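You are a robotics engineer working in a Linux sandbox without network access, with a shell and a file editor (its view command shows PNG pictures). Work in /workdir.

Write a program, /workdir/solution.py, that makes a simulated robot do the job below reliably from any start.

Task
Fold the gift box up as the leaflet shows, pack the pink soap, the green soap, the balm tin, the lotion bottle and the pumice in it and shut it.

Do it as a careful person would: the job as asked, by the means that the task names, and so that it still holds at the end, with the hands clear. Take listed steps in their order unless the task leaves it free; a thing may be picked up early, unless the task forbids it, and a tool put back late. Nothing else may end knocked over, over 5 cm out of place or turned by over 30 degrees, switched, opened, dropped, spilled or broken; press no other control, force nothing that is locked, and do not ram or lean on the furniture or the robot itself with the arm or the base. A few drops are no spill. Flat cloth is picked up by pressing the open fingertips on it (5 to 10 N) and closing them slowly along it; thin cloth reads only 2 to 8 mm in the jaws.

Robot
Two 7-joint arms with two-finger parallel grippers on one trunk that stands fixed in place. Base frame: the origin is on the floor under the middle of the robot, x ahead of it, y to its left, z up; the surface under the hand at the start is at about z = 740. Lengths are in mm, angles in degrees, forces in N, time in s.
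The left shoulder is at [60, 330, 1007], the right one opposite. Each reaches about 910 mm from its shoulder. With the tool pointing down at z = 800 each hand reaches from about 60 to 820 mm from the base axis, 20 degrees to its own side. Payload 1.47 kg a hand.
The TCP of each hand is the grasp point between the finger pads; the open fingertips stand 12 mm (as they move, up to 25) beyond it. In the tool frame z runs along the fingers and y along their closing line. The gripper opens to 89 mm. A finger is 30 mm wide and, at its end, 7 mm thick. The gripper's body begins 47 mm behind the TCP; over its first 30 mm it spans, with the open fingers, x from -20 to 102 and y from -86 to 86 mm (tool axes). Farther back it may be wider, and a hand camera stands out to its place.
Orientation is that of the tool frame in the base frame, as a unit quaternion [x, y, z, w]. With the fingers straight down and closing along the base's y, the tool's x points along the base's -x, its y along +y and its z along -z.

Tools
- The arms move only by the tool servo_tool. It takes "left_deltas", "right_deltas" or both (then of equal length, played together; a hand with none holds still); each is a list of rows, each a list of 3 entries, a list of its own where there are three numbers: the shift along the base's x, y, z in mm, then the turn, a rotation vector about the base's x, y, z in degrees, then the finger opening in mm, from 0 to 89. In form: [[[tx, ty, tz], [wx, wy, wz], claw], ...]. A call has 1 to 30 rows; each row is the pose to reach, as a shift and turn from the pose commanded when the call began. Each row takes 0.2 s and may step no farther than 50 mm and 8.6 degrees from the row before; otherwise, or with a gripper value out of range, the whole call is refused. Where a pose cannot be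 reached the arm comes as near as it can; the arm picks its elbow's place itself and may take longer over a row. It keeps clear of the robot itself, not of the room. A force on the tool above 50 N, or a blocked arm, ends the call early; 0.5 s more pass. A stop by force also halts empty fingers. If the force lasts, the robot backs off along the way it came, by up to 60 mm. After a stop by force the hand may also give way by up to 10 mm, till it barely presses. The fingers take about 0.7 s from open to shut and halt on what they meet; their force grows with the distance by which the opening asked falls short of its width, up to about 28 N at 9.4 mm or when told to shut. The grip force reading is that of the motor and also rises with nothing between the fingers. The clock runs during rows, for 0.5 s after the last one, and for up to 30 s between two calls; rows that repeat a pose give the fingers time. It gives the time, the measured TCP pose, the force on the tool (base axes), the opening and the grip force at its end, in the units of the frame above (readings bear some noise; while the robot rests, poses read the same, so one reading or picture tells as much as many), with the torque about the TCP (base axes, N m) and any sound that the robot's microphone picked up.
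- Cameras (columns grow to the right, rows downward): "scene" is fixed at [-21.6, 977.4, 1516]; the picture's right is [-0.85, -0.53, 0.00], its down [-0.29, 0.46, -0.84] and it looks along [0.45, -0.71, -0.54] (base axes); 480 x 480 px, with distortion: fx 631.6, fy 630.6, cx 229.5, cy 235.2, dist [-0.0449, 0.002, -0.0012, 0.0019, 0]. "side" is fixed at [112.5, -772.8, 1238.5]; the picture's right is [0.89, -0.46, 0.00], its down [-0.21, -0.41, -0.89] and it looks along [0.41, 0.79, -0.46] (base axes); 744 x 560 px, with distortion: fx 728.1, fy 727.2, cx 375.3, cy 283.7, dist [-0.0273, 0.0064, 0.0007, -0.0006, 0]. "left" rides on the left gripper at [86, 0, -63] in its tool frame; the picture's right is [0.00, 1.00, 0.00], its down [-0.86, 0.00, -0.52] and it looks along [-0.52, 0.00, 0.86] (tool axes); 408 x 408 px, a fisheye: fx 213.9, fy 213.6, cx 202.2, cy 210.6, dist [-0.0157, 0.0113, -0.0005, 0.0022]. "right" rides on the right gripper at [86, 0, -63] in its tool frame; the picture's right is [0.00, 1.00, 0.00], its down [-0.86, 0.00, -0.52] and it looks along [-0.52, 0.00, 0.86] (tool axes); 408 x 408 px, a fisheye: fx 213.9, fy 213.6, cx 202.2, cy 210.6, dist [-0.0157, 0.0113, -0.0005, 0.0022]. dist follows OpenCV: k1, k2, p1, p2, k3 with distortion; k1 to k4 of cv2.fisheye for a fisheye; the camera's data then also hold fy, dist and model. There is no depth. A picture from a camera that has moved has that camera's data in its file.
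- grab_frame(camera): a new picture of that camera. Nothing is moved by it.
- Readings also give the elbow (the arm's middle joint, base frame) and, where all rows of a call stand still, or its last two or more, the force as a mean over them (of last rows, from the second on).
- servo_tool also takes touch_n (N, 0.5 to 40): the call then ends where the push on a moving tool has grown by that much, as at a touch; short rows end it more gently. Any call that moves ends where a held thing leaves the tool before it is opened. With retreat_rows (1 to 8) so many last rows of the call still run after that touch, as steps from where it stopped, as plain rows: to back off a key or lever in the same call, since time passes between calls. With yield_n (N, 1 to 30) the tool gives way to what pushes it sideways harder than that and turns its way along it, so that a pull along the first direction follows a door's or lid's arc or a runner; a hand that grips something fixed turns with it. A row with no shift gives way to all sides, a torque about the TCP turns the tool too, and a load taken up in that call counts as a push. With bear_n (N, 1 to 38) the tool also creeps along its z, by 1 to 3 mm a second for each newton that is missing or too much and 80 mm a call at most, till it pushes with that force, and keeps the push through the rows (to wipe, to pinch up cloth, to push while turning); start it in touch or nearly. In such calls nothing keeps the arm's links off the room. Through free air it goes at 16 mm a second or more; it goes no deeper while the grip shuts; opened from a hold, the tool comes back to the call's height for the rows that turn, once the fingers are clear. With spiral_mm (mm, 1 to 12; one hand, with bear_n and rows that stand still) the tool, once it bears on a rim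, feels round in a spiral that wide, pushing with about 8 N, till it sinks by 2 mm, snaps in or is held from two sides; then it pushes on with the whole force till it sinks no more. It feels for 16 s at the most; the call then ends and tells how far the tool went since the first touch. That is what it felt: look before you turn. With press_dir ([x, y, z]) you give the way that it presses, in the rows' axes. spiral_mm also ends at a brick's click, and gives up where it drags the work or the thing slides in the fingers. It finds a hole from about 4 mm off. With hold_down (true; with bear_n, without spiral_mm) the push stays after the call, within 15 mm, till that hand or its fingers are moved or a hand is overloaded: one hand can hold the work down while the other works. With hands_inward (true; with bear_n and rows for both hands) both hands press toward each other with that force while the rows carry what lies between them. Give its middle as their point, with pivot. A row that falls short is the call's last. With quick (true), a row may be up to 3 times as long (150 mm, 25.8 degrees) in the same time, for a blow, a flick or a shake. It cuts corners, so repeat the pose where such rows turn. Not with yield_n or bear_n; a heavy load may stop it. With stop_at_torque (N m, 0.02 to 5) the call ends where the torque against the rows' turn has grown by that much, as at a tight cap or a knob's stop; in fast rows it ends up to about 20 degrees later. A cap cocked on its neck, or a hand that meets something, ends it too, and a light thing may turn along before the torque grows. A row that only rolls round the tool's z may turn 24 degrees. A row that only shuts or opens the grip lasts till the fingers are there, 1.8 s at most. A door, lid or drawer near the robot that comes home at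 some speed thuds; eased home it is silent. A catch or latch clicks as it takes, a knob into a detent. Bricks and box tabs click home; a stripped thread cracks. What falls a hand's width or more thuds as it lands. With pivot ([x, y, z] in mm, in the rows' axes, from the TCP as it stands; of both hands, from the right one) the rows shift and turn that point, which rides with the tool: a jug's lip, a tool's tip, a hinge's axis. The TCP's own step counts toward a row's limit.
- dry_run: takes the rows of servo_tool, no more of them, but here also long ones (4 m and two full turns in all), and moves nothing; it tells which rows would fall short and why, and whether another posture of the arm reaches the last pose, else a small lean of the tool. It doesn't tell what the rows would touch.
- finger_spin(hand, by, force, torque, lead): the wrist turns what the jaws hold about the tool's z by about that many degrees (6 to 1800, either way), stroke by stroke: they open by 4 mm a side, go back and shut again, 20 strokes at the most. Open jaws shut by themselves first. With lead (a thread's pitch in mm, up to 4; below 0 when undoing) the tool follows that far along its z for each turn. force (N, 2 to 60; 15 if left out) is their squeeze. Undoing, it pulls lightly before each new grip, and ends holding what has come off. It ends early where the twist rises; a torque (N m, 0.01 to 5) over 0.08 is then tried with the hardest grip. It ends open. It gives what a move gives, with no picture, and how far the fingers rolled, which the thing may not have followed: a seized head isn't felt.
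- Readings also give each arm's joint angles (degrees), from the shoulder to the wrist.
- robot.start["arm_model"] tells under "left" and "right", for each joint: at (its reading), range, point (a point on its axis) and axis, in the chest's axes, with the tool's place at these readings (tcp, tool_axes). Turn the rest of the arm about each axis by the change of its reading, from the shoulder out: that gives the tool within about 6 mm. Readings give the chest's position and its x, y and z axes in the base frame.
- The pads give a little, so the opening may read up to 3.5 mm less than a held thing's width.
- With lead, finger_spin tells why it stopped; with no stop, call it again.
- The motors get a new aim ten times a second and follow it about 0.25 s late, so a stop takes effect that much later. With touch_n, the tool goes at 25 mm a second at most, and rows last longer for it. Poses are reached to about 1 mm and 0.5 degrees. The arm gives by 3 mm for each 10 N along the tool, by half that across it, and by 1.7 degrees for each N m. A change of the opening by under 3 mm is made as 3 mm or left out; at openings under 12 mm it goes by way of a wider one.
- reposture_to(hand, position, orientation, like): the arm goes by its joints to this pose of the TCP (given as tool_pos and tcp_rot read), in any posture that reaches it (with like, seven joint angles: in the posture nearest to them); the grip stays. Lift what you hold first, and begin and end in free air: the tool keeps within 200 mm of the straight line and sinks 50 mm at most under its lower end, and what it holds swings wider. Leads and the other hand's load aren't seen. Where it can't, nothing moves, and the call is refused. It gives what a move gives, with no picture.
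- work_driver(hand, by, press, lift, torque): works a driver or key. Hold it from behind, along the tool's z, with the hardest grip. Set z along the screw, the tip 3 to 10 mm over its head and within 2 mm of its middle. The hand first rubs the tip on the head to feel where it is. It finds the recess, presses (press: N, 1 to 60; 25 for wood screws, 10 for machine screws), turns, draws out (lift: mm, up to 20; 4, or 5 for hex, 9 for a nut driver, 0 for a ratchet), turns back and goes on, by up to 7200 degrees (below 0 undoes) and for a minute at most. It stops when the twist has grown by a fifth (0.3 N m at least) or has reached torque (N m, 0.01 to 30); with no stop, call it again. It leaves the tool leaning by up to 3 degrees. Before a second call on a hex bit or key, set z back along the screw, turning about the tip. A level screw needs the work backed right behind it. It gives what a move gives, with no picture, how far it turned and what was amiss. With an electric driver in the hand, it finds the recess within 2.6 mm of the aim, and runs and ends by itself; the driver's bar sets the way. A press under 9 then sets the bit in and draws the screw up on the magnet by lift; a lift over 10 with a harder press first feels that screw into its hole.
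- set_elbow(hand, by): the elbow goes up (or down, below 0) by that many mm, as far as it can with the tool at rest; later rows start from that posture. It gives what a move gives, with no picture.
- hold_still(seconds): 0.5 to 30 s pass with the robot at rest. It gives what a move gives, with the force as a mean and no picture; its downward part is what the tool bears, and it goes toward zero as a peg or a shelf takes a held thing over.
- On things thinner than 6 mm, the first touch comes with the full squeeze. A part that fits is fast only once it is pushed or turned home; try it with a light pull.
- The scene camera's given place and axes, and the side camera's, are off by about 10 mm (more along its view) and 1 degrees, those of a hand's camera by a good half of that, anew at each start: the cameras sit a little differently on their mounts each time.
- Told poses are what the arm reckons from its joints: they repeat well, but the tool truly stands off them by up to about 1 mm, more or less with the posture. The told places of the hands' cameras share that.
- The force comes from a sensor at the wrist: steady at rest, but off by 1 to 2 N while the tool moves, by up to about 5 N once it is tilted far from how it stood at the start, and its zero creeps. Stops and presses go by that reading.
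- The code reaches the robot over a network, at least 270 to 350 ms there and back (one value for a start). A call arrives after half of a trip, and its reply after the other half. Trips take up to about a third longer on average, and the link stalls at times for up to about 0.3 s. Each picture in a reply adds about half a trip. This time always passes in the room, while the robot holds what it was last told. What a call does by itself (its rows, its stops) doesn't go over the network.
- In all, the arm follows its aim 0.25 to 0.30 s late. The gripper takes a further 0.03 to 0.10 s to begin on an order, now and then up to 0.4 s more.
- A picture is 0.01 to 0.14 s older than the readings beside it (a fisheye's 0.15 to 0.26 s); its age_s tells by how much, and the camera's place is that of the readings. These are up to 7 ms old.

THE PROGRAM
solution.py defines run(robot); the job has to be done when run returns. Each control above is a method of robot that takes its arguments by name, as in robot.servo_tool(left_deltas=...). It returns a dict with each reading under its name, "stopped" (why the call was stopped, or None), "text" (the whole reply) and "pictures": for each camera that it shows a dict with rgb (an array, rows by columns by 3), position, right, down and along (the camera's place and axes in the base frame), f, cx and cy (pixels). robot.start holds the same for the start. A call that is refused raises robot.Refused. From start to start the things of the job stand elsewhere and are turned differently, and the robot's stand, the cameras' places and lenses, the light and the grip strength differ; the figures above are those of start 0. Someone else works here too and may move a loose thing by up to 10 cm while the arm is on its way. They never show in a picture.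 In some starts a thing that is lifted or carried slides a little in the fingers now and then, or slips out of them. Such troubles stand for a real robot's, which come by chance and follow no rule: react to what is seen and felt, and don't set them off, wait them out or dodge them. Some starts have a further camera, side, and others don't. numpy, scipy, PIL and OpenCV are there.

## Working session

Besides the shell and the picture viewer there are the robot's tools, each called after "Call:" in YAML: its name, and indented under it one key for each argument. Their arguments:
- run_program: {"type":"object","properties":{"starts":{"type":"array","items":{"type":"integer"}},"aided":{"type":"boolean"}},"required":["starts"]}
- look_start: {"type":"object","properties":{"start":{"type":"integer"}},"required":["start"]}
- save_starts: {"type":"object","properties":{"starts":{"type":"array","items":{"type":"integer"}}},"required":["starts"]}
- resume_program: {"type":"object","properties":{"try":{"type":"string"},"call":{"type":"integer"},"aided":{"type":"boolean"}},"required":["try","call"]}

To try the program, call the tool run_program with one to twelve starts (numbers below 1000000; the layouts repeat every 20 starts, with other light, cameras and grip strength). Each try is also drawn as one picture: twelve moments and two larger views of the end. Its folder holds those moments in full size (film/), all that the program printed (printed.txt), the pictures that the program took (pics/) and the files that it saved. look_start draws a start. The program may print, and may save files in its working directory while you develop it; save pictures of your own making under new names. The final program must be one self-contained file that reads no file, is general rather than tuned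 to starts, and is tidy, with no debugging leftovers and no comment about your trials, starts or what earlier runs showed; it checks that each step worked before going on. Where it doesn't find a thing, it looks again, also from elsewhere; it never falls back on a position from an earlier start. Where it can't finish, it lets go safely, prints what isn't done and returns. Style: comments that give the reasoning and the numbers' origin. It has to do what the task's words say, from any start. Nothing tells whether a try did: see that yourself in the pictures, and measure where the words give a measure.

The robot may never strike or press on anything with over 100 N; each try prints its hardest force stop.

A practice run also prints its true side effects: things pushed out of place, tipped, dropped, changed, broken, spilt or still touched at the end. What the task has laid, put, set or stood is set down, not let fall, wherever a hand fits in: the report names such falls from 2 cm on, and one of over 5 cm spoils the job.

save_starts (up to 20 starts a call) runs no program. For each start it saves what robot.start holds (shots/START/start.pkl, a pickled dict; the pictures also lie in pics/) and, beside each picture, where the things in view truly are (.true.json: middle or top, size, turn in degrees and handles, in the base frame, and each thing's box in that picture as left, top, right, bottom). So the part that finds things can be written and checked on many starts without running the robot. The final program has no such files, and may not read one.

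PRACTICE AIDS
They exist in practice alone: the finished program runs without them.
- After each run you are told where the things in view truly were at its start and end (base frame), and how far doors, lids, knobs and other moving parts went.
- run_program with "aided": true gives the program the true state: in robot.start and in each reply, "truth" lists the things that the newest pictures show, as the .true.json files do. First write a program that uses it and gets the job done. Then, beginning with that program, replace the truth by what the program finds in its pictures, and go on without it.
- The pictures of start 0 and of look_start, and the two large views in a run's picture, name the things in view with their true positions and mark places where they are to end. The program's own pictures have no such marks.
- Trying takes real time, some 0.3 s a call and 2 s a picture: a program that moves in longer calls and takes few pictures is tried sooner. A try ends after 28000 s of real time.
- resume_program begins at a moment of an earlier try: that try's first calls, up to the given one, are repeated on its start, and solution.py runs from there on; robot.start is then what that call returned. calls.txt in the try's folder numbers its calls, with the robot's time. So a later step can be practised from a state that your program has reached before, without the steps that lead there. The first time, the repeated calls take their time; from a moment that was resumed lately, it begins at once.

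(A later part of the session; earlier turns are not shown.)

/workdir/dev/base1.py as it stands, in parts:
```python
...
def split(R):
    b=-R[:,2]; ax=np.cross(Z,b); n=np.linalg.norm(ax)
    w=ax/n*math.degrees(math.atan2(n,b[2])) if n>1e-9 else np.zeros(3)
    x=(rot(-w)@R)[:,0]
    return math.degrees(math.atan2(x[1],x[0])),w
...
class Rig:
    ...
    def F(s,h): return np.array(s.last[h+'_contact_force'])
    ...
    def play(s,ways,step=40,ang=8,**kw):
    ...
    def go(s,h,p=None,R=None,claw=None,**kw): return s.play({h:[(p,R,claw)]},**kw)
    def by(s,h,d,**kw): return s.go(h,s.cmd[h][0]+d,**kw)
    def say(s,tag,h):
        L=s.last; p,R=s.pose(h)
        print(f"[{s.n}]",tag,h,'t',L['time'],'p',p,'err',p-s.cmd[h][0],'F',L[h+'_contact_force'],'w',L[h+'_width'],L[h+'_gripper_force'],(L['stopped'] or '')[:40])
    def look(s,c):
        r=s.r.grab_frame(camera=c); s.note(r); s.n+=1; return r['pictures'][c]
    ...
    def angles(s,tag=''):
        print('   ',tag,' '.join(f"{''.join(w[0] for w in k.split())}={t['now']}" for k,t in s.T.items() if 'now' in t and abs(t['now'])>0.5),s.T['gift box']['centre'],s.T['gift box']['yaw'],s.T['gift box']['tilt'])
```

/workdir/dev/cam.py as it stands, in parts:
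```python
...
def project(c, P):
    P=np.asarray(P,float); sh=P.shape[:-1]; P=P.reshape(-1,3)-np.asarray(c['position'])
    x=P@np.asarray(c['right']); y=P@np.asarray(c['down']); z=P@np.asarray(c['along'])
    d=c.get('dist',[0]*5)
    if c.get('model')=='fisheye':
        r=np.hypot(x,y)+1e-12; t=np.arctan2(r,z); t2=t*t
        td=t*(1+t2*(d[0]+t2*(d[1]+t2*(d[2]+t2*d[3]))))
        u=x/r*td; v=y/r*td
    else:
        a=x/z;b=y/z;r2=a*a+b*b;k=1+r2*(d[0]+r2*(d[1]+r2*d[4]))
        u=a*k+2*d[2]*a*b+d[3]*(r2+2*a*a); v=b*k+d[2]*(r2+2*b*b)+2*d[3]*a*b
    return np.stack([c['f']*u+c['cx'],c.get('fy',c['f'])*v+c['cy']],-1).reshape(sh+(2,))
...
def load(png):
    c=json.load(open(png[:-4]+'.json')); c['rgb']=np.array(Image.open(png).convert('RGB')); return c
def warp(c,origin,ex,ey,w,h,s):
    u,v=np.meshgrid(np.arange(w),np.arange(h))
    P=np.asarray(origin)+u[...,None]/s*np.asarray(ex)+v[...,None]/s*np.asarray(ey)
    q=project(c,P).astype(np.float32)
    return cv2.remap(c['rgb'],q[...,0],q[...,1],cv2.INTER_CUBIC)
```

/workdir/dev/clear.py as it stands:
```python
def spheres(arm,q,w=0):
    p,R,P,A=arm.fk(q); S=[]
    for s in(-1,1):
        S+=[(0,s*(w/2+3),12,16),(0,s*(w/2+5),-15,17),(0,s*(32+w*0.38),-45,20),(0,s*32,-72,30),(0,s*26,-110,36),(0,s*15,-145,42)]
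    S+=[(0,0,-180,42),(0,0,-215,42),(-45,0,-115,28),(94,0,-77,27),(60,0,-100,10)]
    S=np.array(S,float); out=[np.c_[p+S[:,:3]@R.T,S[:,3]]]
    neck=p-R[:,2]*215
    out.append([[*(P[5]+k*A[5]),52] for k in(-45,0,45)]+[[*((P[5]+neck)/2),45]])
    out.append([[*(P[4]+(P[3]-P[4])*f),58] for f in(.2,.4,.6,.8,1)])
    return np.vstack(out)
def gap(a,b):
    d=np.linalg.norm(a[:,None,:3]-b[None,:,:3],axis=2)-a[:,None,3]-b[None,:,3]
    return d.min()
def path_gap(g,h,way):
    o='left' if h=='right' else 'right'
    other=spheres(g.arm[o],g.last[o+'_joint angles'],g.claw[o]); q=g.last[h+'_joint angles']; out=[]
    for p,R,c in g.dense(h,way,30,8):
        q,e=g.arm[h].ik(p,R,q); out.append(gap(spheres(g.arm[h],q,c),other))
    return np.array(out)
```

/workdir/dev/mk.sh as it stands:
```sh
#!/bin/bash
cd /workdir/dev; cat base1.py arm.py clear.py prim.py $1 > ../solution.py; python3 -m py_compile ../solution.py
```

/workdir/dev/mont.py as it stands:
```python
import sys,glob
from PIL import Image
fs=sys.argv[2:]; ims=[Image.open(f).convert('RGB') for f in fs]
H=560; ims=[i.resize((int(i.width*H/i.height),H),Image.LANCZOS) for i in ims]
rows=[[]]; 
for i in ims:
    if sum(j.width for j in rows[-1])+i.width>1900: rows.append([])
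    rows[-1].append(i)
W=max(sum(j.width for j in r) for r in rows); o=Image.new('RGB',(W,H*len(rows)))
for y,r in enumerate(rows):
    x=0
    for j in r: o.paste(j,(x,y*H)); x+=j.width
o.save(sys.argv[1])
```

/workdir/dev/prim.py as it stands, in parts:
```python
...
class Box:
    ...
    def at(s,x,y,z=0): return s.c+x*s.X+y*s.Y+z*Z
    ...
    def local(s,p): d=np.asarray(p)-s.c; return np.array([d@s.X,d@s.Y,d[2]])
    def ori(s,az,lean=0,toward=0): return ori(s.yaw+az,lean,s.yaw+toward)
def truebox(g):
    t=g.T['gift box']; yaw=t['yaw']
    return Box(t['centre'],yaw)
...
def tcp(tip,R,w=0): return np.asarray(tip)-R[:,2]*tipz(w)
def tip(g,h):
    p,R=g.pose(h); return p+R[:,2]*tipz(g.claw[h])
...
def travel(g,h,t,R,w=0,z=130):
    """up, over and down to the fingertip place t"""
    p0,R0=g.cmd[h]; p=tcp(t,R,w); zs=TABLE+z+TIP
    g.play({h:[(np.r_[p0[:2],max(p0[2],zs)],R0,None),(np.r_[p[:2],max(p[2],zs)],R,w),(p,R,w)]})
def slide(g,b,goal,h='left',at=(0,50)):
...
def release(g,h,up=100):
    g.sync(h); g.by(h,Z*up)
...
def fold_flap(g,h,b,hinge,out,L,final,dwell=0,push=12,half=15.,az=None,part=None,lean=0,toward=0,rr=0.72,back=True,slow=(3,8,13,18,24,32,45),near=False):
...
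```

Call:
resume_program:
  try: "029_start0"
  call: 152
  aided: true

```text
start 0: the program crashed; ended at 411 s after 25 calls; force stops 1, the hardest at 50 N; side effects: gift box lid is still touched; gift box flap is still touched; picture: runs/030_start0/film.png
truly, at the start (base frame, mm): gift box middle [453.0, 130.0, 741.0], turned -54.0 degrees; pink soap middle [478.0, -309.0, 759.0], turned -30.0 degrees; gift box inside top [454.0, 131.0, 743.0], turned -54.0 degrees; green soap middle [622.0, -300.0, 759.0], turned -30.0 degrees; balm tin middle [579.0, -373.0, 758.0], turned -30.0 degrees; lotion bottle middle [522.0, -242.0, 759.0], turned -30.0 degrees; pumice middle [566.0, -176.0, 759.0], turned -30.0 degrees; gift box right side middle [525.0, 33.0, 741.0], turned to 0.0 degrees (shut 90.0, open 0.0); gift box front wall middle [374.0, 72.0, 741.0], turned to -0.0 degrees (shut 90.0, open 0.0); gift box right front ear middle [444.0, -26.0, 741.0], turned to -0.0 degrees (shut 90.0, open 0.0); gift box wall top middle [352.0, 55.0, 741.0], turned to -0.0 degrees (shut 90.0, open 0.0); gift box inner wall middle [330.0, 39.0, 741.0], turned to -0.0 degrees (shut 90.0, open 0.0); gift box back wall middle [532.0, 188.0, 741.0], turned to -0.0 degrees (shut 90.0, open 0.0); gift box right back ear middle [603.0, 91.0, 741.0], turned to 0.0 degrees (shut 90.0, open 0.0); gift box left side middle [381.0, 227.0, 741.0], turned to 0.0 degrees (shut 90.0, open 0.0); gift box left front ear middle [301.0, 168.0, 741.0], turned to -0.0 degrees (shut 90.0, open 0.0)
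truly, at the end (base frame, mm): gift box middle [348.0, 172.0, 742.0], turned -90.0 degrees; pink soap middle [478.0, -309.0, 759.0], turned -30.0 degrees; gift box inside top [349.0, 172.0, 743.0], turned -90.0 degrees; green soap middle [622.0, -300.0, 759.0], turned -30.0 degrees; balm tin middle [579.0, -373.0, 758.0], turned -30.0 degrees; lotion bottle middle [522.0, -242.0, 759.0], turned -30.0 degrees; pumice middle [566.0, -176.0, 759.0], turned -30.0 degrees; gift box lid flap middle [627.0, 175.0, 742.0], turned to 1.2 degrees (shut 90.0, open 0.0); gift box lid middle [539.0, 174.0, 741.0], turned to 0.0 degrees (shut 90.0, open 0.0); gift box right lid wing middle [543.0, 85.0, 759.0], turned to 99.8 degrees (shut 90.0, open 0.0); gift box back wall middle [446.0, 173.0, 741.0], turned to -0.0 degrees (shut 90.0, open 0.0); gift box right back ear middle [428.0, 102.0, 766.0], turned to 70.4 degrees (shut 90.0, open 0.0); gift box left lid wing middle [541.0, 284.0, 742.0], turned to 0.3 degrees (shut 90.0, open 0.0); gift box left back ear middle [423.0, 243.0, 766.0], turned to 79.5 degrees (shut 90.0, open 0.0); gift box right side middle [348.0, 76.0, 766.0], turned to 89.4 degrees (shut 90.0, open 0.0); gift box left side middle [347.0, 269.0, 766.0], turned to 88.7 degrees (shut 90.0, open 0.0)
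truly, parts that move: gift box right side turns from 90 (shut) to 0 (open) degrees: 0 at the start, 0 to 89.6 on the way, 89.4 at the end; gift box front wall turns from 90 (shut) to 0 (open) degrees: -0 at the start, -0 to 89.5 on the way, 89.5 at the end; gift box right front ear turns from 90 (shut) to 0 (open) degrees: -0 at the start, -0 to -0 on the way, -0 at the end; gift box wall top turns from 90 (shut) to 0 (open) degrees: -0 at the start, -0 to 79.4 on the way, 79.3 at the end; gift box inner wall turns from 90 (shut) to 0 (open) degrees: -0 at the start, -0 to 99.7 on the way, 99.7 at the end; gift box back wall turns from 90 (shut) to 0 (open) degrees: -0 at the start, -0.1 to 0.2 on the way, -0 at the end; gift box right back ear turns from 90 (shut) to 0 (open) degrees: 0 at the start, 0 to 70.5 on the way, 70.4 at the end; gift box left side turns from 90 (shut) to 0 (open) degrees: 0 at the start, 0 to 88.8 on the way, 88.7 at the end
 inside', 'green soap', 'balm tin', 'lotion bottle', 'pumice', 'gift box lid', 'gift box right lid wing', 'gift box lid flap', 'gift box back wall', 'gift box right back ear', 'gift box left lid wing', 'gift box left back ear', 'gift box right side', 'gift box left side']
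!! stopped in row 6 (left hand): the force on the tool passed its limit at 50 N (the readings are from after the stop); the commanded pose is now the measured one []
  [12] table  r  41.5 z  0.81 Fn   2.0 Fz  -2.6 Ft   0.1 ang [0.2, 0.1, -0.1] [368.0, 172.0, 742.0] 392.5
  [13] edge   r  36.6 z  0.90 Fn   4.6 Fz  -1.7 Ft  -0.1 ang [0.0, 0.0, -0.0] [365.0, 172.0, 742.0] 394.8
  [14] more   r  33.1 z  0.70 Fn   4.8 Fz  -1.9 Ft   0.6 ang [0.0, 0.0, -0.0] [361.0, 172.0, 742.0] 396.0
  [15] more   r  28.7 z  0.70 Fn   4.7 Fz  -1.7 Ft   0.8 ang [0.0, 0.0, -0.0] [357.0, 173.0, 742.0] 397.2
  [16] more   r  24.3 z  0.70 Fn   4.3 Fz  -1.0 Ft   0.5 ang [0.0, 0.0, -0.0] [352.0, 173.0, 742.0] 398.5
  [17] more   r  20.3 z  0.50 Fn   5.2 Fz  -1.8 Ft   0.2 ang [0.0, 0.0, -0.0] [348.0, 172.0, 742.0] 399.7
   gap left [22. 22. 22.]
  [18] up 3   r  19.6 z  1.70 Fn   3.4 Fz  -4.4 Ft   0.2 ang [1.2, 0.0, -0.0] [348.0, 172.0, 742.0] 401.2
  [20] edge   r  36.7 z  0.70 Fn   3.3 Fz  -1.6 Ft   0.0 ang [1.2, 0.0, -0.0] [348.0, 172.0, 742.0] 404.1
  [21] more   r  32.4 z  0.50 Fn   3.0 Fz  -1.5 Ft   0.3 ang [1.2, 0.0, -0.0] [348.0, 172.0, 742.0] 405.4
  [22] more   r  28.3 z  0.50 Fn   3.5 Fz  -1.1 Ft   0.4 ang [1.2, 0.0, -0.0] [348.0, 172.0, 742.0] 406.6
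  [23] more   r  24.0 z  0.60 Fn   3.6 Fz  -0.7 Ft   0.3 ang [1.2, 0.0, -0.0] [348.0, 172.0, 742.0] 407.8
  [24] more   r  20.3 z  0.70 Fn   3.6 Fz  -1.0 Ft   0.2 ang [1.2, 0.0, -0.0] [348.0, 172.0, 742.0] 409.0
   gap left [22. 22. 22.]
  [25] up 3   r  19.4 z  2.10 Fn   2.8 Fz  -3.7 Ft   0.2 ang [1.2, 0.0, -0.0] [348.0, 172.0, 742.0] 410.6
Traceback (most recent call last):
  File "solution.py", line 261, in run
    fold_flap(g,'left',b,(0,260.2),90,40,172,dwell=5,push=14,part='lid flap,lid,back wall')
    ~~~~~~~~~^^^^^^^^^^^^^^^^^^^^^^^^^^^^^^^^^^^^^^^^^^^^^^^^^^^^^^^^^^^^^^^^^^^^^^^^^^^^^^
  File "solution.py", line 237, in fold_flap
    if attempt==1: raise Exception('no lift')
                   ^^^^^^^^^^^^^^^^^^^^^^^^^^
Exception: no lift
```

```bash
cd /workdir; head -12 runs/030_start0/printed.txt | cut -c1-330; tail -26 runs/030_start0/calls.txt | head -16
```

```text
    touched rlw=99.8 lbe=79.6 rbe=70.5 ls=88.7 rs=89.5 [366.0, 171.0, 742.0] -90.0 0
[8] hold [ 1.4  1.1 -1.5] right t 386.2 p [559.1 146.9 769.6] err [0. 0. 0.] F [1.0, -2.0, 33.7] w 0.0 21.5 
     rlw=99.8 lbe=79.6 rbe=70.5 ls=88.7 rs=89.5 [368.0, 172.0, 742.0] -90.0 0
['gift box', 'pink soap', 'gift box inside', 'green soap', 'balm tin', 'lotion bottle', 'pumice', 'gift box lid', 'gift box right lid wing', 'gift box lid flap', 'gift box back wall', 'gift box right back ear', 'gift box left lid wing', 'gift box left back ear', 'gift box right side', 'gift box left side']
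!! stopped in row 6 (left hand): the force on the tool passed its limit at 50 N (the readings are from after the stop); the commanded pose is now the measured one []
  [12] table  r  41.5 z  0.81 Fn   2.0 Fz  -2.6 Ft   0.1 ang [0.2, 0.1, -0.1] [368.0, 172.0, 742.0] 392.5
  [13] edge   r  36.6 z  0.90 Fn   4.6 Fz  -1.7 Ft  -0.1 ang [0.0, 0.0, -0.0] [365.0, 172.0, 742.0] 394.8
  [14] more   r  33.1 z  0.70 Fn   4.8 Fz  -1.9 Ft   0.6 ang [0.0, 0.0, -0.0] [361.0, 172.0, 742.0] 396.0
  [15] more   r  28.7 z  0.70 Fn   4.7 Fz  -1.7 Ft   0.8 ang [0.0, 0.0, -0.0] [357.0, 173.0, 742.0] 397.2
  [16] more   r  24.3 z  0.70 Fn   4.3 Fz  -1.0 Ft   0.5 ang [0.0, 0.0, -0.0] [352.0, 173.0, 742.0] 398.5
  [17] more   r  20.3 z  0.50 Fn   5.2 Fz  -1.8 Ft   0.2 ang [0.0, 0.0, -0.0] [348.0, 172.0, 742.0] 399.7
   gap left [22. 22. 22.]
152 364.9 s servo_tool
153 365.2 s grab_frame
154 367.6 s servo_tool
155 368.8 s servo_tool
156 371.1 s servo_tool
157 376.2 s servo_tool
158 382.0 s servo_tool
159 383.7 s servo_tool
160 386.2 s servo_tool
161 388.4 s servo_tool
162 388.7 s grab_frame
163 391.2 s servo_tool
164 392.5 s servo_tool
165 394.8 s servo_tool
166 396.0 s servo_tool
167 397.2 s servo_tool
```

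View /workdir/runs/030_start0/film.png

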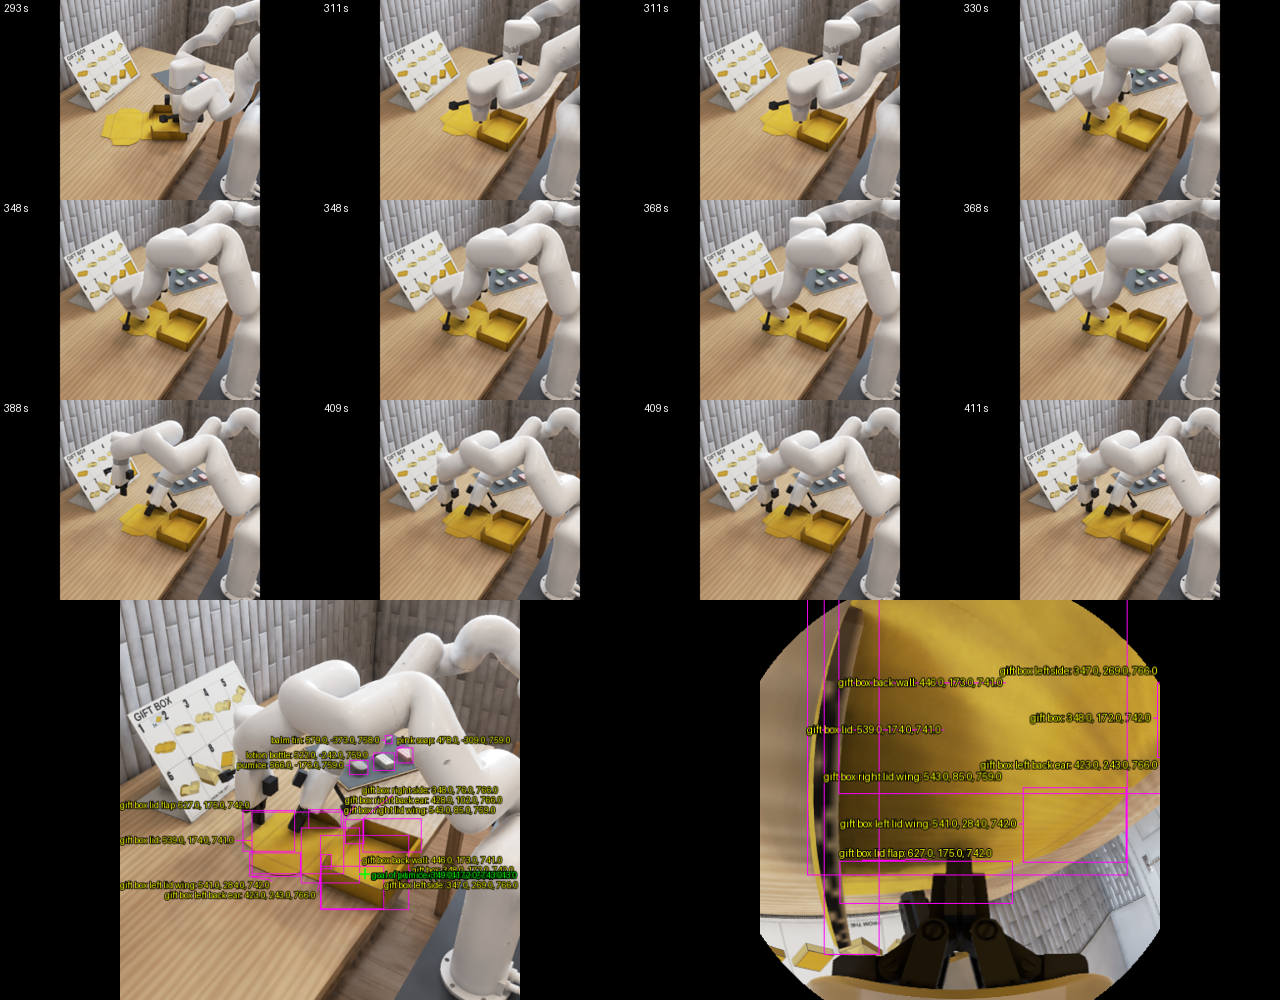

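```bash
cd /workdir; ls runs/030_start0/film runs/030_start0/pics; python3 - <<'E'
import sys; sys.path.insert(0,'dev')
from cam import *
import glob
f=sorted(glob.glob('runs/030_start0/pics/*left.png'))[-1]
c=load(f); print(c['position'])
im=warp(c,[1000,450,740],[0,-1,0],[-1,0,0],900,900,1.5)
for x in range(400,1001,50):
    v=int((1000-x)*1.5); cv2.line(im,(0,v),(20,v),(255,0,0),1); cv2.putText(im,str(x),(22,v),0,0.4,(255,0,0))
for y in range(-150,451,50):
    u=int((450-y)*1.5); cv2.line(im,(u,0),(u,20),(255,0,0),1); cv2.putText(im,str(y),(u,32),0,0.4,(255,0,0))
Image.fromarray(im).save('m2.png')
E
python3 dev/mont.py m.png m2.png $(ls runs/030_start0/film/* | tail -6)
```

```text
runs/030_start0/film:
00_293s.png
01_311s.png
02_311s.png
03_330s.png
04_348s.png
05_348s.png
06_368s.png
07_368s.png
08_388s.png
09_409s.png
10_409s.png
11_411s.png

runs/030_start0/pics:
195_right.json
195_right.png
206_left.json
206_left.png
[774.3, 167.7, 914.8]
```

View /workdir/m.png

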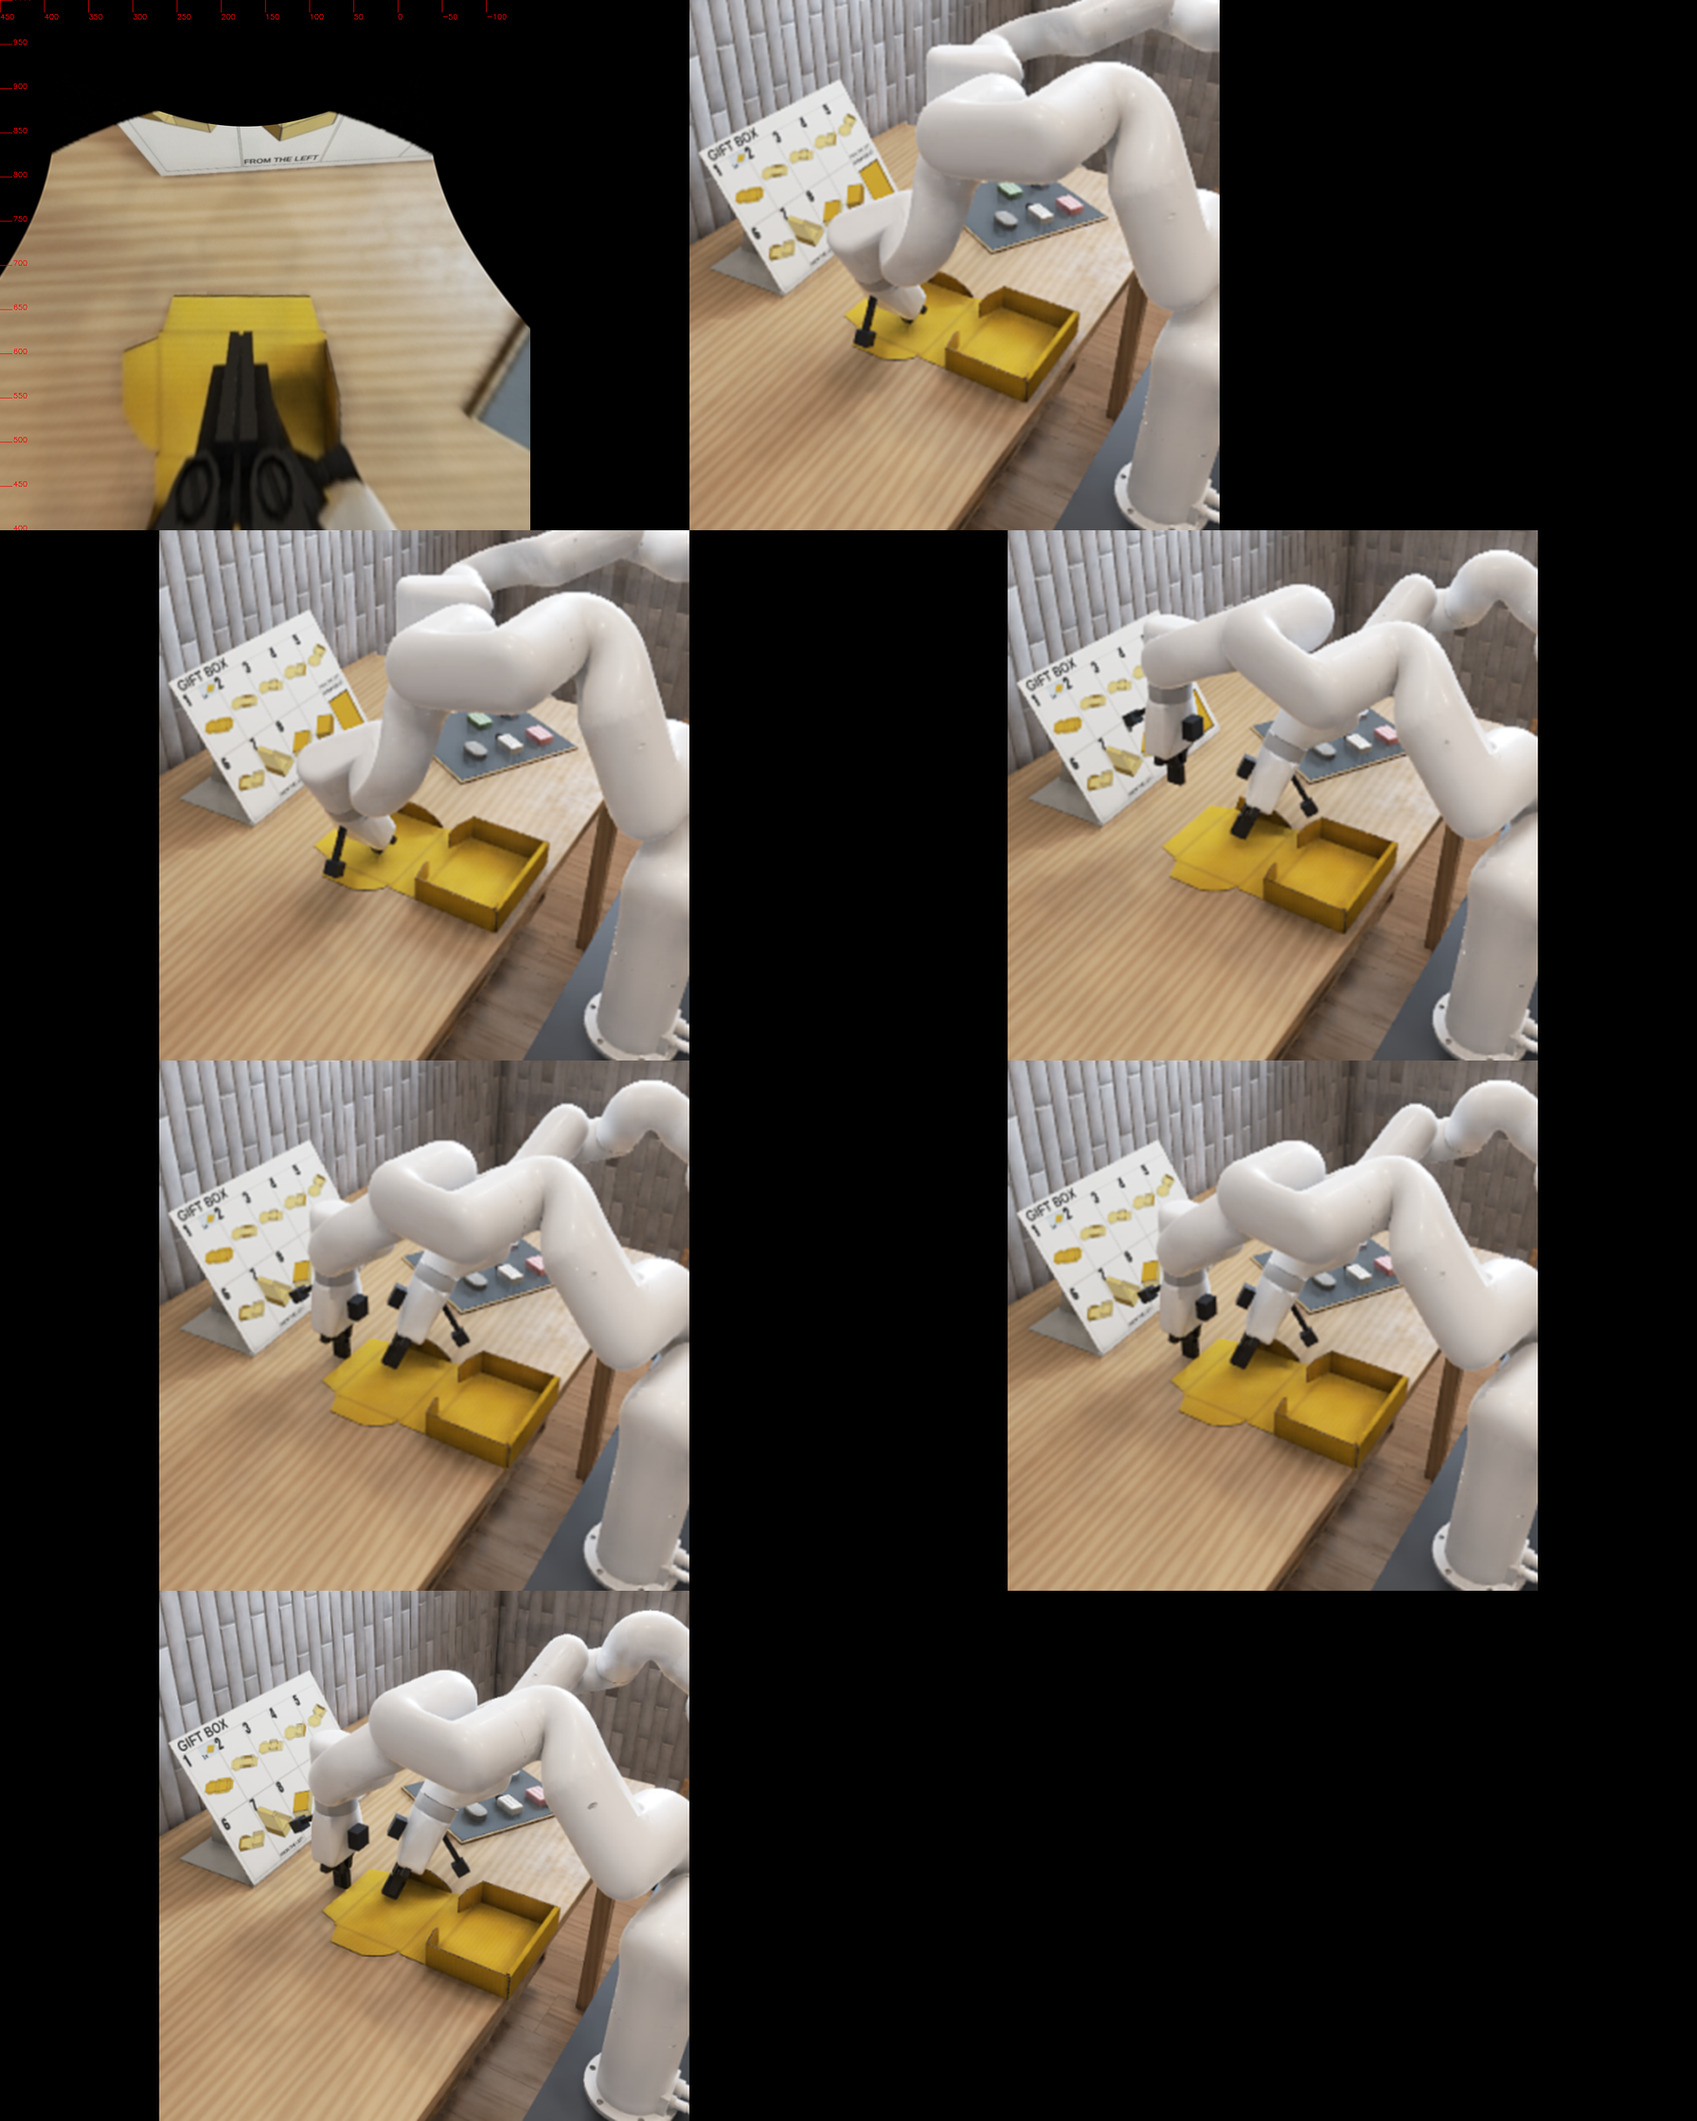

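```bash
cd /workdir; python3 - <<'E'
s=open('dev/prim.py').read()
s=s.replace("""    g.play({h:[(np.r_[p0[:2],max(p0[2],zs)],R0,None),(np.r_[p[:2],max(p[2],zs)],R,w),(p,R,w)]})""",
"""    top=max(p[2],zs)
    g.play({h:[(np.r_[p0[:2],max(p0[2],zs)],R0,None),(np.r_[p[:2],top],R,w)]+[(p+Z*d,R,w) for d in (42,20,7,0) if p[2]+d<top or d==0]})""")
open('dev/prim.py','w').write(s)
E
cat > dev/e7.py <<'E'
def run(robot):
    g=Rig(robot); g.look('left'); b=truebox(g); h='left'
    for z in (100,70,50,35,20,10):
        g.go(h,tcp(b.at(0,322,z),b.ori(90)),step=10); g.say(z,h); print(g.last['left_joint angles'],g.F('right'))
    fold_flap(g,'left',b,(0,260.2),90,40,172,dwell=5,push=14,part='lid flap,lid,back wall',near=True)
    fold_flap(g,'left',b,(-92,205),180,40,165,dwell=3,push=11,part='left lid wing,lid,back wall')
    g.by('left',Z*120); release(g,'right',120); g.angles()
    g.look('scene'); g.look('side'); g.look('left')
E
dev/mk.sh e7.py
```

```text
(no output)
```

Call:
resume_program:
  try: "030_start0"
  call: 161
  aided: true

```text
start 0: the program crashed; ended at 423 s after 21 calls; force stops 0; side effects: gift box lid is still touched; gift box flap is still touched; picture: runs/031_start0/film.png
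truly, at the start (base frame, mm): gift box middle [453.0, 130.0, 741.0], turned -54.0 degrees; pink soap middle [478.0, -309.0, 759.0], turned -30.0 degrees; gift box inside top [454.0, 131.0, 743.0], turned -54.0 degrees; green soap middle [622.0, -300.0, 759.0], turned -30.0 degrees; balm tin middle [579.0, -373.0, 758.0], turned -30.0 degrees; lotion bottle middle [522.0, -242.0, 759.0], turned -30.0 degrees; pumice middle [566.0, -176.0, 759.0], turned -30.0 degrees; gift box right side middle [525.0, 33.0, 741.0], turned to 0.0 degrees (shut 90.0, open 0.0); gift box front wall middle [374.0, 72.0, 741.0], turned to -0.0 degrees (shut 90.0, open 0.0); gift box right front ear middle [444.0, -26.0, 741.0], turned to -0.0 degrees (shut 90.0, open 0.0); gift box wall top middle [352.0, 55.0, 741.0], turned to -0.0 degrees (shut 90.0, open 0.0); gift box inner wall middle [330.0, 39.0, 741.0], turned to -0.0 degrees (shut 90.0, open 0.0); gift box back wall middle [532.0, 188.0, 741.0], turned to -0.0 degrees (shut 90.0, open 0.0); gift box right back ear middle [603.0, 91.0, 741.0], turned to 0.0 degrees (shut 90.0, open 0.0); gift box left side middle [381.0, 227.0, 741.0], turned to 0.0 degrees (shut 90.0, open 0.0); gift box left front ear middle [301.0, 168.0, 741.0], turned to -0.0 degrees (shut 90.0, open 0.0)
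truly, at the end (base frame, mm): gift box middle [367.0, 172.0, 742.0], turned -89.0 degrees; pink soap middle [478.0, -309.0, 759.0], turned -30.0 degrees; gift box inside top [368.0, 172.0, 743.0], turned -89.0 degrees; green soap middle [622.0, -300.0, 759.0], turned -30.0 degrees; balm tin middle [579.0, -373.0, 758.0], turned -30.0 degrees; lotion bottle middle [522.0, -242.0, 759.0], turned -30.0 degrees; pumice middle [566.0, -176.0, 759.0], turned -30.0 degrees; gift box lid flap middle [607.0, 174.0, 745.0], turned to 169.1 degrees (shut 90.0, open 0.0); gift box lid middle [558.0, 174.0, 741.0], turned to 0.1 degrees (shut 90.0, open 0.0); gift box right lid wing middle [562.0, 85.0, 759.0], turned to 99.8 degrees (shut 90.0, open 0.0); gift box back wall middle [465.0, 173.0, 741.0], turned to -0.1 degrees (shut 90.0, open 0.0); gift box right back ear middle [447.0, 101.0, 766.0], turned to 70.4 degrees (shut 90.0, open 0.0); gift box left lid wing middle [560.0, 284.0, 742.0], turned to 0.3 degrees (shut 90.0, open 0.0); gift box left back ear middle [442.0, 243.0, 766.0], turned to 79.6 degrees (shut 90.0, open 0.0); gift box right side middle [368.0, 75.0, 766.0], turned to 89.4 degrees (shut 90.0, open 0.0); gift box left side middle [366.0, 269.0, 766.0], turned to 88.7 degrees (shut 90.0, open 0.0)
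truly, parts that move: gift box right side turns from 90 (shut) to 0 (open) degrees: 0 at the start, 0 to 89.5 on the way, 89.4 at the end; gift box front wall turns from 90 (shut) to 0 (open) degrees: -0 at the start, -0 to -0 on the way, -0 at the end; gift box right front ear turns from 90 (shut) to 0 (open) degrees: -0 at the start, -0 to -0 on the way, -0 at the end; gift box wall top turns from 90 (shut) to 0 (open) degrees: -0 at the start, -0 to -0 on the way, -0 at the end; gift box inner wall turns from 90 (shut) to 0 (open) degrees: -0 at the start, -0 to -0 on the way, -0 at the end; gift box back wall turns from 90 (shut) to 0 (open) degrees: -0 at the start, -0.2 to -0 on the way, -0.1 at the end; gift box right back ear turns from 90 (shut) to 0 (open) degrees: 0 at the start, 0 to 70.5 on the way, 70.4 at the end; gift box left side turns from 90 (shut) to 0 (open) degrees: 0 at the start, 0 to 88.7 on the way, 88.7 at the end

[6] 20 left t 395.2 p [689.6 170.8 782.8] err [-0.4 -1.2 -0.8] F [0.1, -0.7, 0.0] w 0.0 22.4 
[11.1, 48.0, 4.9, 77.4, -6.0, 55.6, 18.5] [ 0.6 -2.6 35. ]
[7] 10 left t 396.3 p [689.8 171.  773.2] err [-0.2 -1.  -0.4] F [0.2, -0.4, -0.1] w 0.0 22.7 
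[11.2, 48.9, 4.8, 77.5, -6.1, 54.5, 18.6] [ 0.3 -2.8 35.3]
  [9] table  r  46.6 z  0.60 Fn   0.0 Fz   1.5 Ft   0.4 ang [0.2, 0.1, -0.1] [368.0, 172.0, 742.0] 399.2
  [10] edge   r  39.4 z  1.10 Fn   5.7 Fz   0.2 Ft   0.2 ang [0.8, 0.1, -0.1] [368.0, 172.0, 742.0] 401.0
  [11] more   r  39.3 z  3.31 Fn  11.2 Fz  -0.4 Ft  -0.8 ang [3.6, 0.1, -0.1] [368.0, 172.0, 742.0] 402.3
  [12] more   r  38.4 z  4.71 Fn  14.1 Fz  -0.3 Ft  -0.7 ang [5.5, 0.1, -0.1] [367.0, 172.0, 742.0] 403.3
  [13] up 3   r  38.2 z  5.71 Fn  13.5 Fz  -0.7 Ft  -0.7 ang [7.2, 0.1, -0.1] [367.0, 172.0, 742.0] 404.7
  [14] up 8   r  37.8 z  8.71 Fn  13.5 Fz  -1.0 Ft  -0.7 ang [11.5, 0.1, -0.1] [367.0, 172.0, 742.0] 406.2
  [15] up 13  r  36.7 z 12.91 Fn  13.4 Fz  -0.6 Ft  -0.7 ang [17.6, 0.1, -0.1] [367.0, 172.0, 742.0] 407.6
  [16] up 18  r  35.3 z 16.61 Fn  12.3 Fz   0.5 Ft  -0.4 ang [23.3, 0.1, -0.1] [367.0, 172.0, 742.0] 409.0
  [17] up 24  r  33.4 z 20.91 Fn  11.7 Fz   1.9 Ft   0.1 ang [29.7, 0.1, -0.2] [367.0, 172.0, 742.0] 410.4
  [18] up 32  r  29.7 z 26.51 Fn  10.2 Fz   3.3 Ft   0.5 ang [40.1, 0.1, -0.2] [367.0, 172.0, 742.0] 411.9
   gap left [24. 23. 23.]
  [19] up 45  r  21.6 z 34.30 Fn   7.8 Fz   5.2 Ft   0.6 ang [56.4, 0.1, -0.2] [367.0, 172.0, 742.0] 413.3
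  [20] over   r -27.6 z  8.60 Fn  -0.2 Fz   4.2 Ft   0.0 ang [168.8, 0.1, -0.1] [367.0, 172.0, 742.0] 416.8
   gap left [-4. -3. -2. -0.  2.  6.  9. 11. 13. 15. 17. 19. 20. 22. 24. 25.]
Traceback (most recent call last):
  File "solution.py", line 260, in run
    fold_flap(g,'left',b,(0,260.2),90,40,172,dwell=5,push=14,part='lid flap,lid,back wall',near=True)
    ~~~~~~~~~^^^^^^^^^^^^^^^^^^^^^^^^^^^^^^^^^^^^^^^^^^^^^^^^^^^^^^^^^^^^^^^^^^^^^^^^^^^^^^^^^^^^^^^^
  File "solution.py", line 243, in fold_flap
    if back: g.play({h:arc(P,r,final,45)}); log('let go'); g.angles()
             ~~~~~~^^^^^^^^^^^^^^^^^^^^^^^
  File "solution.py", line 54, in play
    if gp.min()<0: raise Exception('collision')
                   ^^^^^^^^^^^^^^^^^^^^^^^^^^^^
Exception: collision
```

```bash
cd /workdir; tail -2 runs/031_start0/calls.txt; cat >> dev/prim.py <<'E'
BACK=['back wall','lid','lid flap','left lid wing','right lid wing','left back ear','right back ear','left side','right side']
def state(g,b,h,tag,parts):
    F=g.F(h); print(f'  [{g.n}] {tag} tip',b.local(tip(g,h)),'F',np.array([F@b.X,F@b.Y,F[2]]),' '.join(f"{''.join(w[0] for w in k.split())}={g.T[k]['now']}" for k in parts if k in g.T),g.T['gift box']['centre'],g.T['gift box']['tilt'])
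E
cat > dev/e8.py <<'E'
def run(robot):
    g=Rig(robot); g.look('left'); b=truebox(g); h='left'
    g.by(h,b.Y*60+Z*50,step=9); g.angles()
    fold_flap(g,'left',b,(-92,205),180,40,162,dwell=3,push=11,part='left lid wing,lid,back wall')
    g.by('left',Z*120); release(g,'right',120); g.angles(); b=truebox(g)
    g.go('left',b.at(-40,260,150),b.ori(90))
    R=b.ori(-20,35,-50)
    travel(g,'right',b.at(50,-68,66),R)
    g.by('right',-Z*20,touch_n=3,step=3)
    g.play({'right':[(None,None,None)]*8},bear_n=20,hold_down=True,press_dir=[0,0,-1],yield_n=1); state(g,b,'right','hold',BACK)
    g.look('left')
    P=fold_flap(g,h,b,(0,73.6),90,187.5,90,push=7,rr=0.88,slow=(3,8,15,25,35,45,58),part='back wall,lid,lid flap',back=False)
    state(g,b,h,'up',BACK); g.look('scene'); g.look('side')
E
dev/mk.sh e8.py
```

```text
181 416.8 s servo_tool
182 422.6 s hold_still
```

Call:
resume_program:
  try: "031_start0"
  call: 182
  aided: true

```text
start 0: the program crashed; ended at 506 s after 40 calls; force stops 2, the hardest at 56 N; side effects: gift box flap is still touched; picture: runs/032_start0/film.png
truly, at the start (base frame, mm): gift box middle [453.0, 130.0, 741.0], turned -54.0 degrees; pink soap middle [478.0, -309.0, 759.0], turned -30.0 degrees; gift box inside top [454.0, 131.0, 743.0], turned -54.0 degrees; green soap middle [622.0, -300.0, 759.0], turned -30.0 degrees; balm tin middle [579.0, -373.0, 758.0], turned -30.0 degrees; lotion bottle middle [522.0, -242.0, 759.0], turned -30.0 degrees; pumice middle [566.0, -176.0, 759.0], turned -30.0 degrees; gift box right side middle [525.0, 33.0, 741.0], turned to 0.0 degrees (shut 90.0, open 0.0); gift box front wall middle [374.0, 72.0, 741.0], turned to -0.0 degrees (shut 90.0, open 0.0); gift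 box right front ear middle [444.0, -26.0, 741.0], turned to -0.0 degrees (shut 90.0, open 0.0); gift box wall top middle [352.0, 55.0, 741.0], turned to -0.0 degrees (shut 90.0, open 0.0); gift box inner wall middle [330.0, 39.0, 741.0], turned to -0.0 degrees (shut 90.0, open 0.0); gift box back wall middle [532.0, 188.0, 741.0], turned to -0.0 degrees (shut 90.0, open 0.0); gift box right back ear middle [603.0, 91.0, 741.0], turned to 0.0 degrees (shut 90.0, open 0.0); gift box left side middle [381.0, 227.0, 741.0], turned to 0.0 degrees (shut 90.0, open 0.0); gift box left front ear middle [301.0, 168.0, 741.0], turned to -0.0 degrees (shut 90.0, open 0.0)
truly, at the end (base frame, mm): gift box middle [381.0, 171.0, 746.0], turned -88.0 degrees; pink soap middle [478.0, -309.0, 759.0], turned -30.0 degrees; gift box inside top [383.0, 171.0, 747.0], turned -88.0 degrees; green soap middle [622.0, -300.0, 759.0], turned -30.0 degrees; balm tin middle [579.0, -373.0, 758.0], turned -30.0 degrees; lotion bottle middle [522.0, -242.0, 759.0], turned -30.0 degrees; pumice middle [566.0, -176.0, 759.0], turned -30.0 degrees; gift box right front ear middle [314.0, 100.0, 772.0], turned to 89.6 degrees (shut 90.0, open 0.0); gift box lid flap middle [634.0, 181.0, 771.0], turned to 103.5 degrees (shut 90.0, open 0.0); gift box wall top middle [312.0, 168.0, 797.0], turned to 78.0 degrees (shut 90.0, open 0.0); gift box front wall middle [308.0, 168.0, 772.0], turned to 89.5 degrees (shut 90.0, open 0.0); gift box inner wall middle [315.0, 168.0, 773.0], turned to 100.9 degrees (shut 90.0, open 0.0); gift box lid middle [572.0, 178.0, 747.0], turned to 7.6 degrees (shut 90.0, open 0.0); gift box right lid wing middle [577.0, 89.0, 765.0], turned to 99.7 degrees (shut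 90.0, open 0.0); gift box right side middle [386.0, 74.0, 770.0], turned to 89.2 degrees (shut 90.0, open 0.0); gift box left lid wing middle [570.0, 269.0, 765.0], turned to 92.2 degrees (shut 90.0, open 0.0)
truly, parts that move: gift box right side turns from 90 (shut) to 0 (open) degrees: 0 at the start, 0 to 89.5 on the way, 89.2 at the end; gift box front wall turns from 90 (shut) to 0 (open) degrees: -0 at the start, -0 to 90.5 on the way, 89.5 at the end; gift box right front ear turns from 90 (shut) to 0 (open) degrees: -0 at the start, -0 to 90.1 on the way, 89.6 at the end; gift box wall top turns from 90 (shut) to 0 (open) degrees: -0 at the start, -0 to 78.6 on the way, 78 at the end; gift box inner wall turns from 90 (shut) to 0 (open) degrees: -0 at the start, -0 to 100.9 on the way, 100.9 at the end; gift box back wall turns from 90 (shut) to 0 (open) degrees: -0 at the start, -0.2 to -0 on the way, -0 at the end; gift box right back ear turns from 90 (shut) to 0 (open) degrees: 0 at the start, 0 to 70.5 on the way, 70.4 at the end; gift box left side turns from 90 (shut) to 0 (open) degrees: 0 at the start, 0 to 88.7 on the way, 88.7 at the end
.7 [363.0, 168.0, 742.0] -90.0 0
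!! stopped in row 12 (right hand): the force on the tool passed its limit at 56 N (the readings are from after the stop); the commanded pose is now the measured one []
  [23] hold tip [ 59.2 -70.6  45.4] F [ 0.4  1.5 -0.2] bw=-0.0 l=-0.0 lf=99.8 llw=92.2 rlw=99.7 lbe=79.5 rbe=70.4 ls=88.7 rs=89.3 [374.0, 170.0, 742.0] 0
  [26] table  r 198.0 z  3.30 Fn   0.6 Fz  -1.9 Ft   0.3 ang [-0.0, 0.3, 103.3] [373.0, 170.0, 742.0] 476.9
  [27] edge   r 189.6 z  7.00 Fn   9.8 Fz  -1.6 Ft   2.4 ang [-0.0, 1.9, 105.9] [365.0, 171.0, 742.0] 478.9
  [28] up 3   r 188.6 z 16.60 Fn  10.6 Fz  -1.2 Ft   2.1 ang [-0.0, 4.7, 105.9] [365.0, 171.0, 742.0] 480.4
  [29] up 8   r 187.0 z 32.20 Fn   7.2 Fz  -0.8 Ft   1.6 ang [-0.0, 7.7, 105.9] [365.0, 171.0, 742.0] 481.8
  [30] up 15  r 181.8 z 54.90 Fn   6.7 Fz  -0.1 Ft   1.7 ang [-0.0, 11.9, 105.9] [366.0, 171.0, 742.0] 483.2
  [31] up 25  r 169.0 z 84.50 Fn   4.5 Fz   0.6 Ft   1.2 ang [-0.0, 24.1, 105.9] [368.0, 171.0, 742.0] 484.7
  [32] up 35  r 149.3 z 111.50 Fn   0.8 Fz  -0.7 Ft   0.7 ang [-0.0, 38.7, 103.5] [371.0, 171.0, 742.0] 486.1
  [35] edge   r 198.2 z 41.31 Fn  -3.9 Fz  46.3 Ft   5.5 ang [-0.0, 7.7, 92.3] [382.0, 171.0, 756.0] 498.6
!! stopped in row 2 (left hand): the force on the tool passed its limit at 51 N (the readings are from after the stop); the commanded pose is now the measured one []
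  [36] more   r 195.8 z 41.91 Fn  -2.8 Fz   1.8 Ft   0.2 ang [-0.0, 7.7, 96.0] [382.0, 171.0, 756.0] 499.9
  [37] more   r 192.5 z 41.51 Fn  -2.2 Fz   1.6 Ft   0.0 ang [-0.0, 7.7, 100.9] [382.0, 171.0, 756.0] 501.1
  [38] more   r 187.5 z 40.51 Fn  -2.1 Fz   0.2 Ft  -0.5 ang [-0.0, 7.7, 107.9] [382.0, 171.0, 756.0] 502.4
  [39] more   r 183.1 z 41.71 Fn  -1.9 Fz  -1.7 Ft   0.1 ang [-0.0, 7.6, 108.4] [382.0, 171.0, 755.0] 504.4
  [40] up 3   r 181.6 z 51.20 Fn  -2.1 Fz  -1.6 Ft   0.0 ang [-0.0, 7.6, 103.6] [381.0, 171.0, 746.0] 505.8
Traceback (most recent call last):
  File "solution.py", line 270, in run
    P=fold_flap(g,h,b,(0,73.6),90,187.5,90,push=7,rr=0.88,slow=(3,8,15,25,35,45,58),part='back wall,lid,lid flap',back=False)
  File "solution.py", line 238, in fold_flap
    if attempt==1: raise Exception('no lift')
                   ^^^^^^^^^^^^^^^^^^^^^^^^^^
Exception: no lift
```

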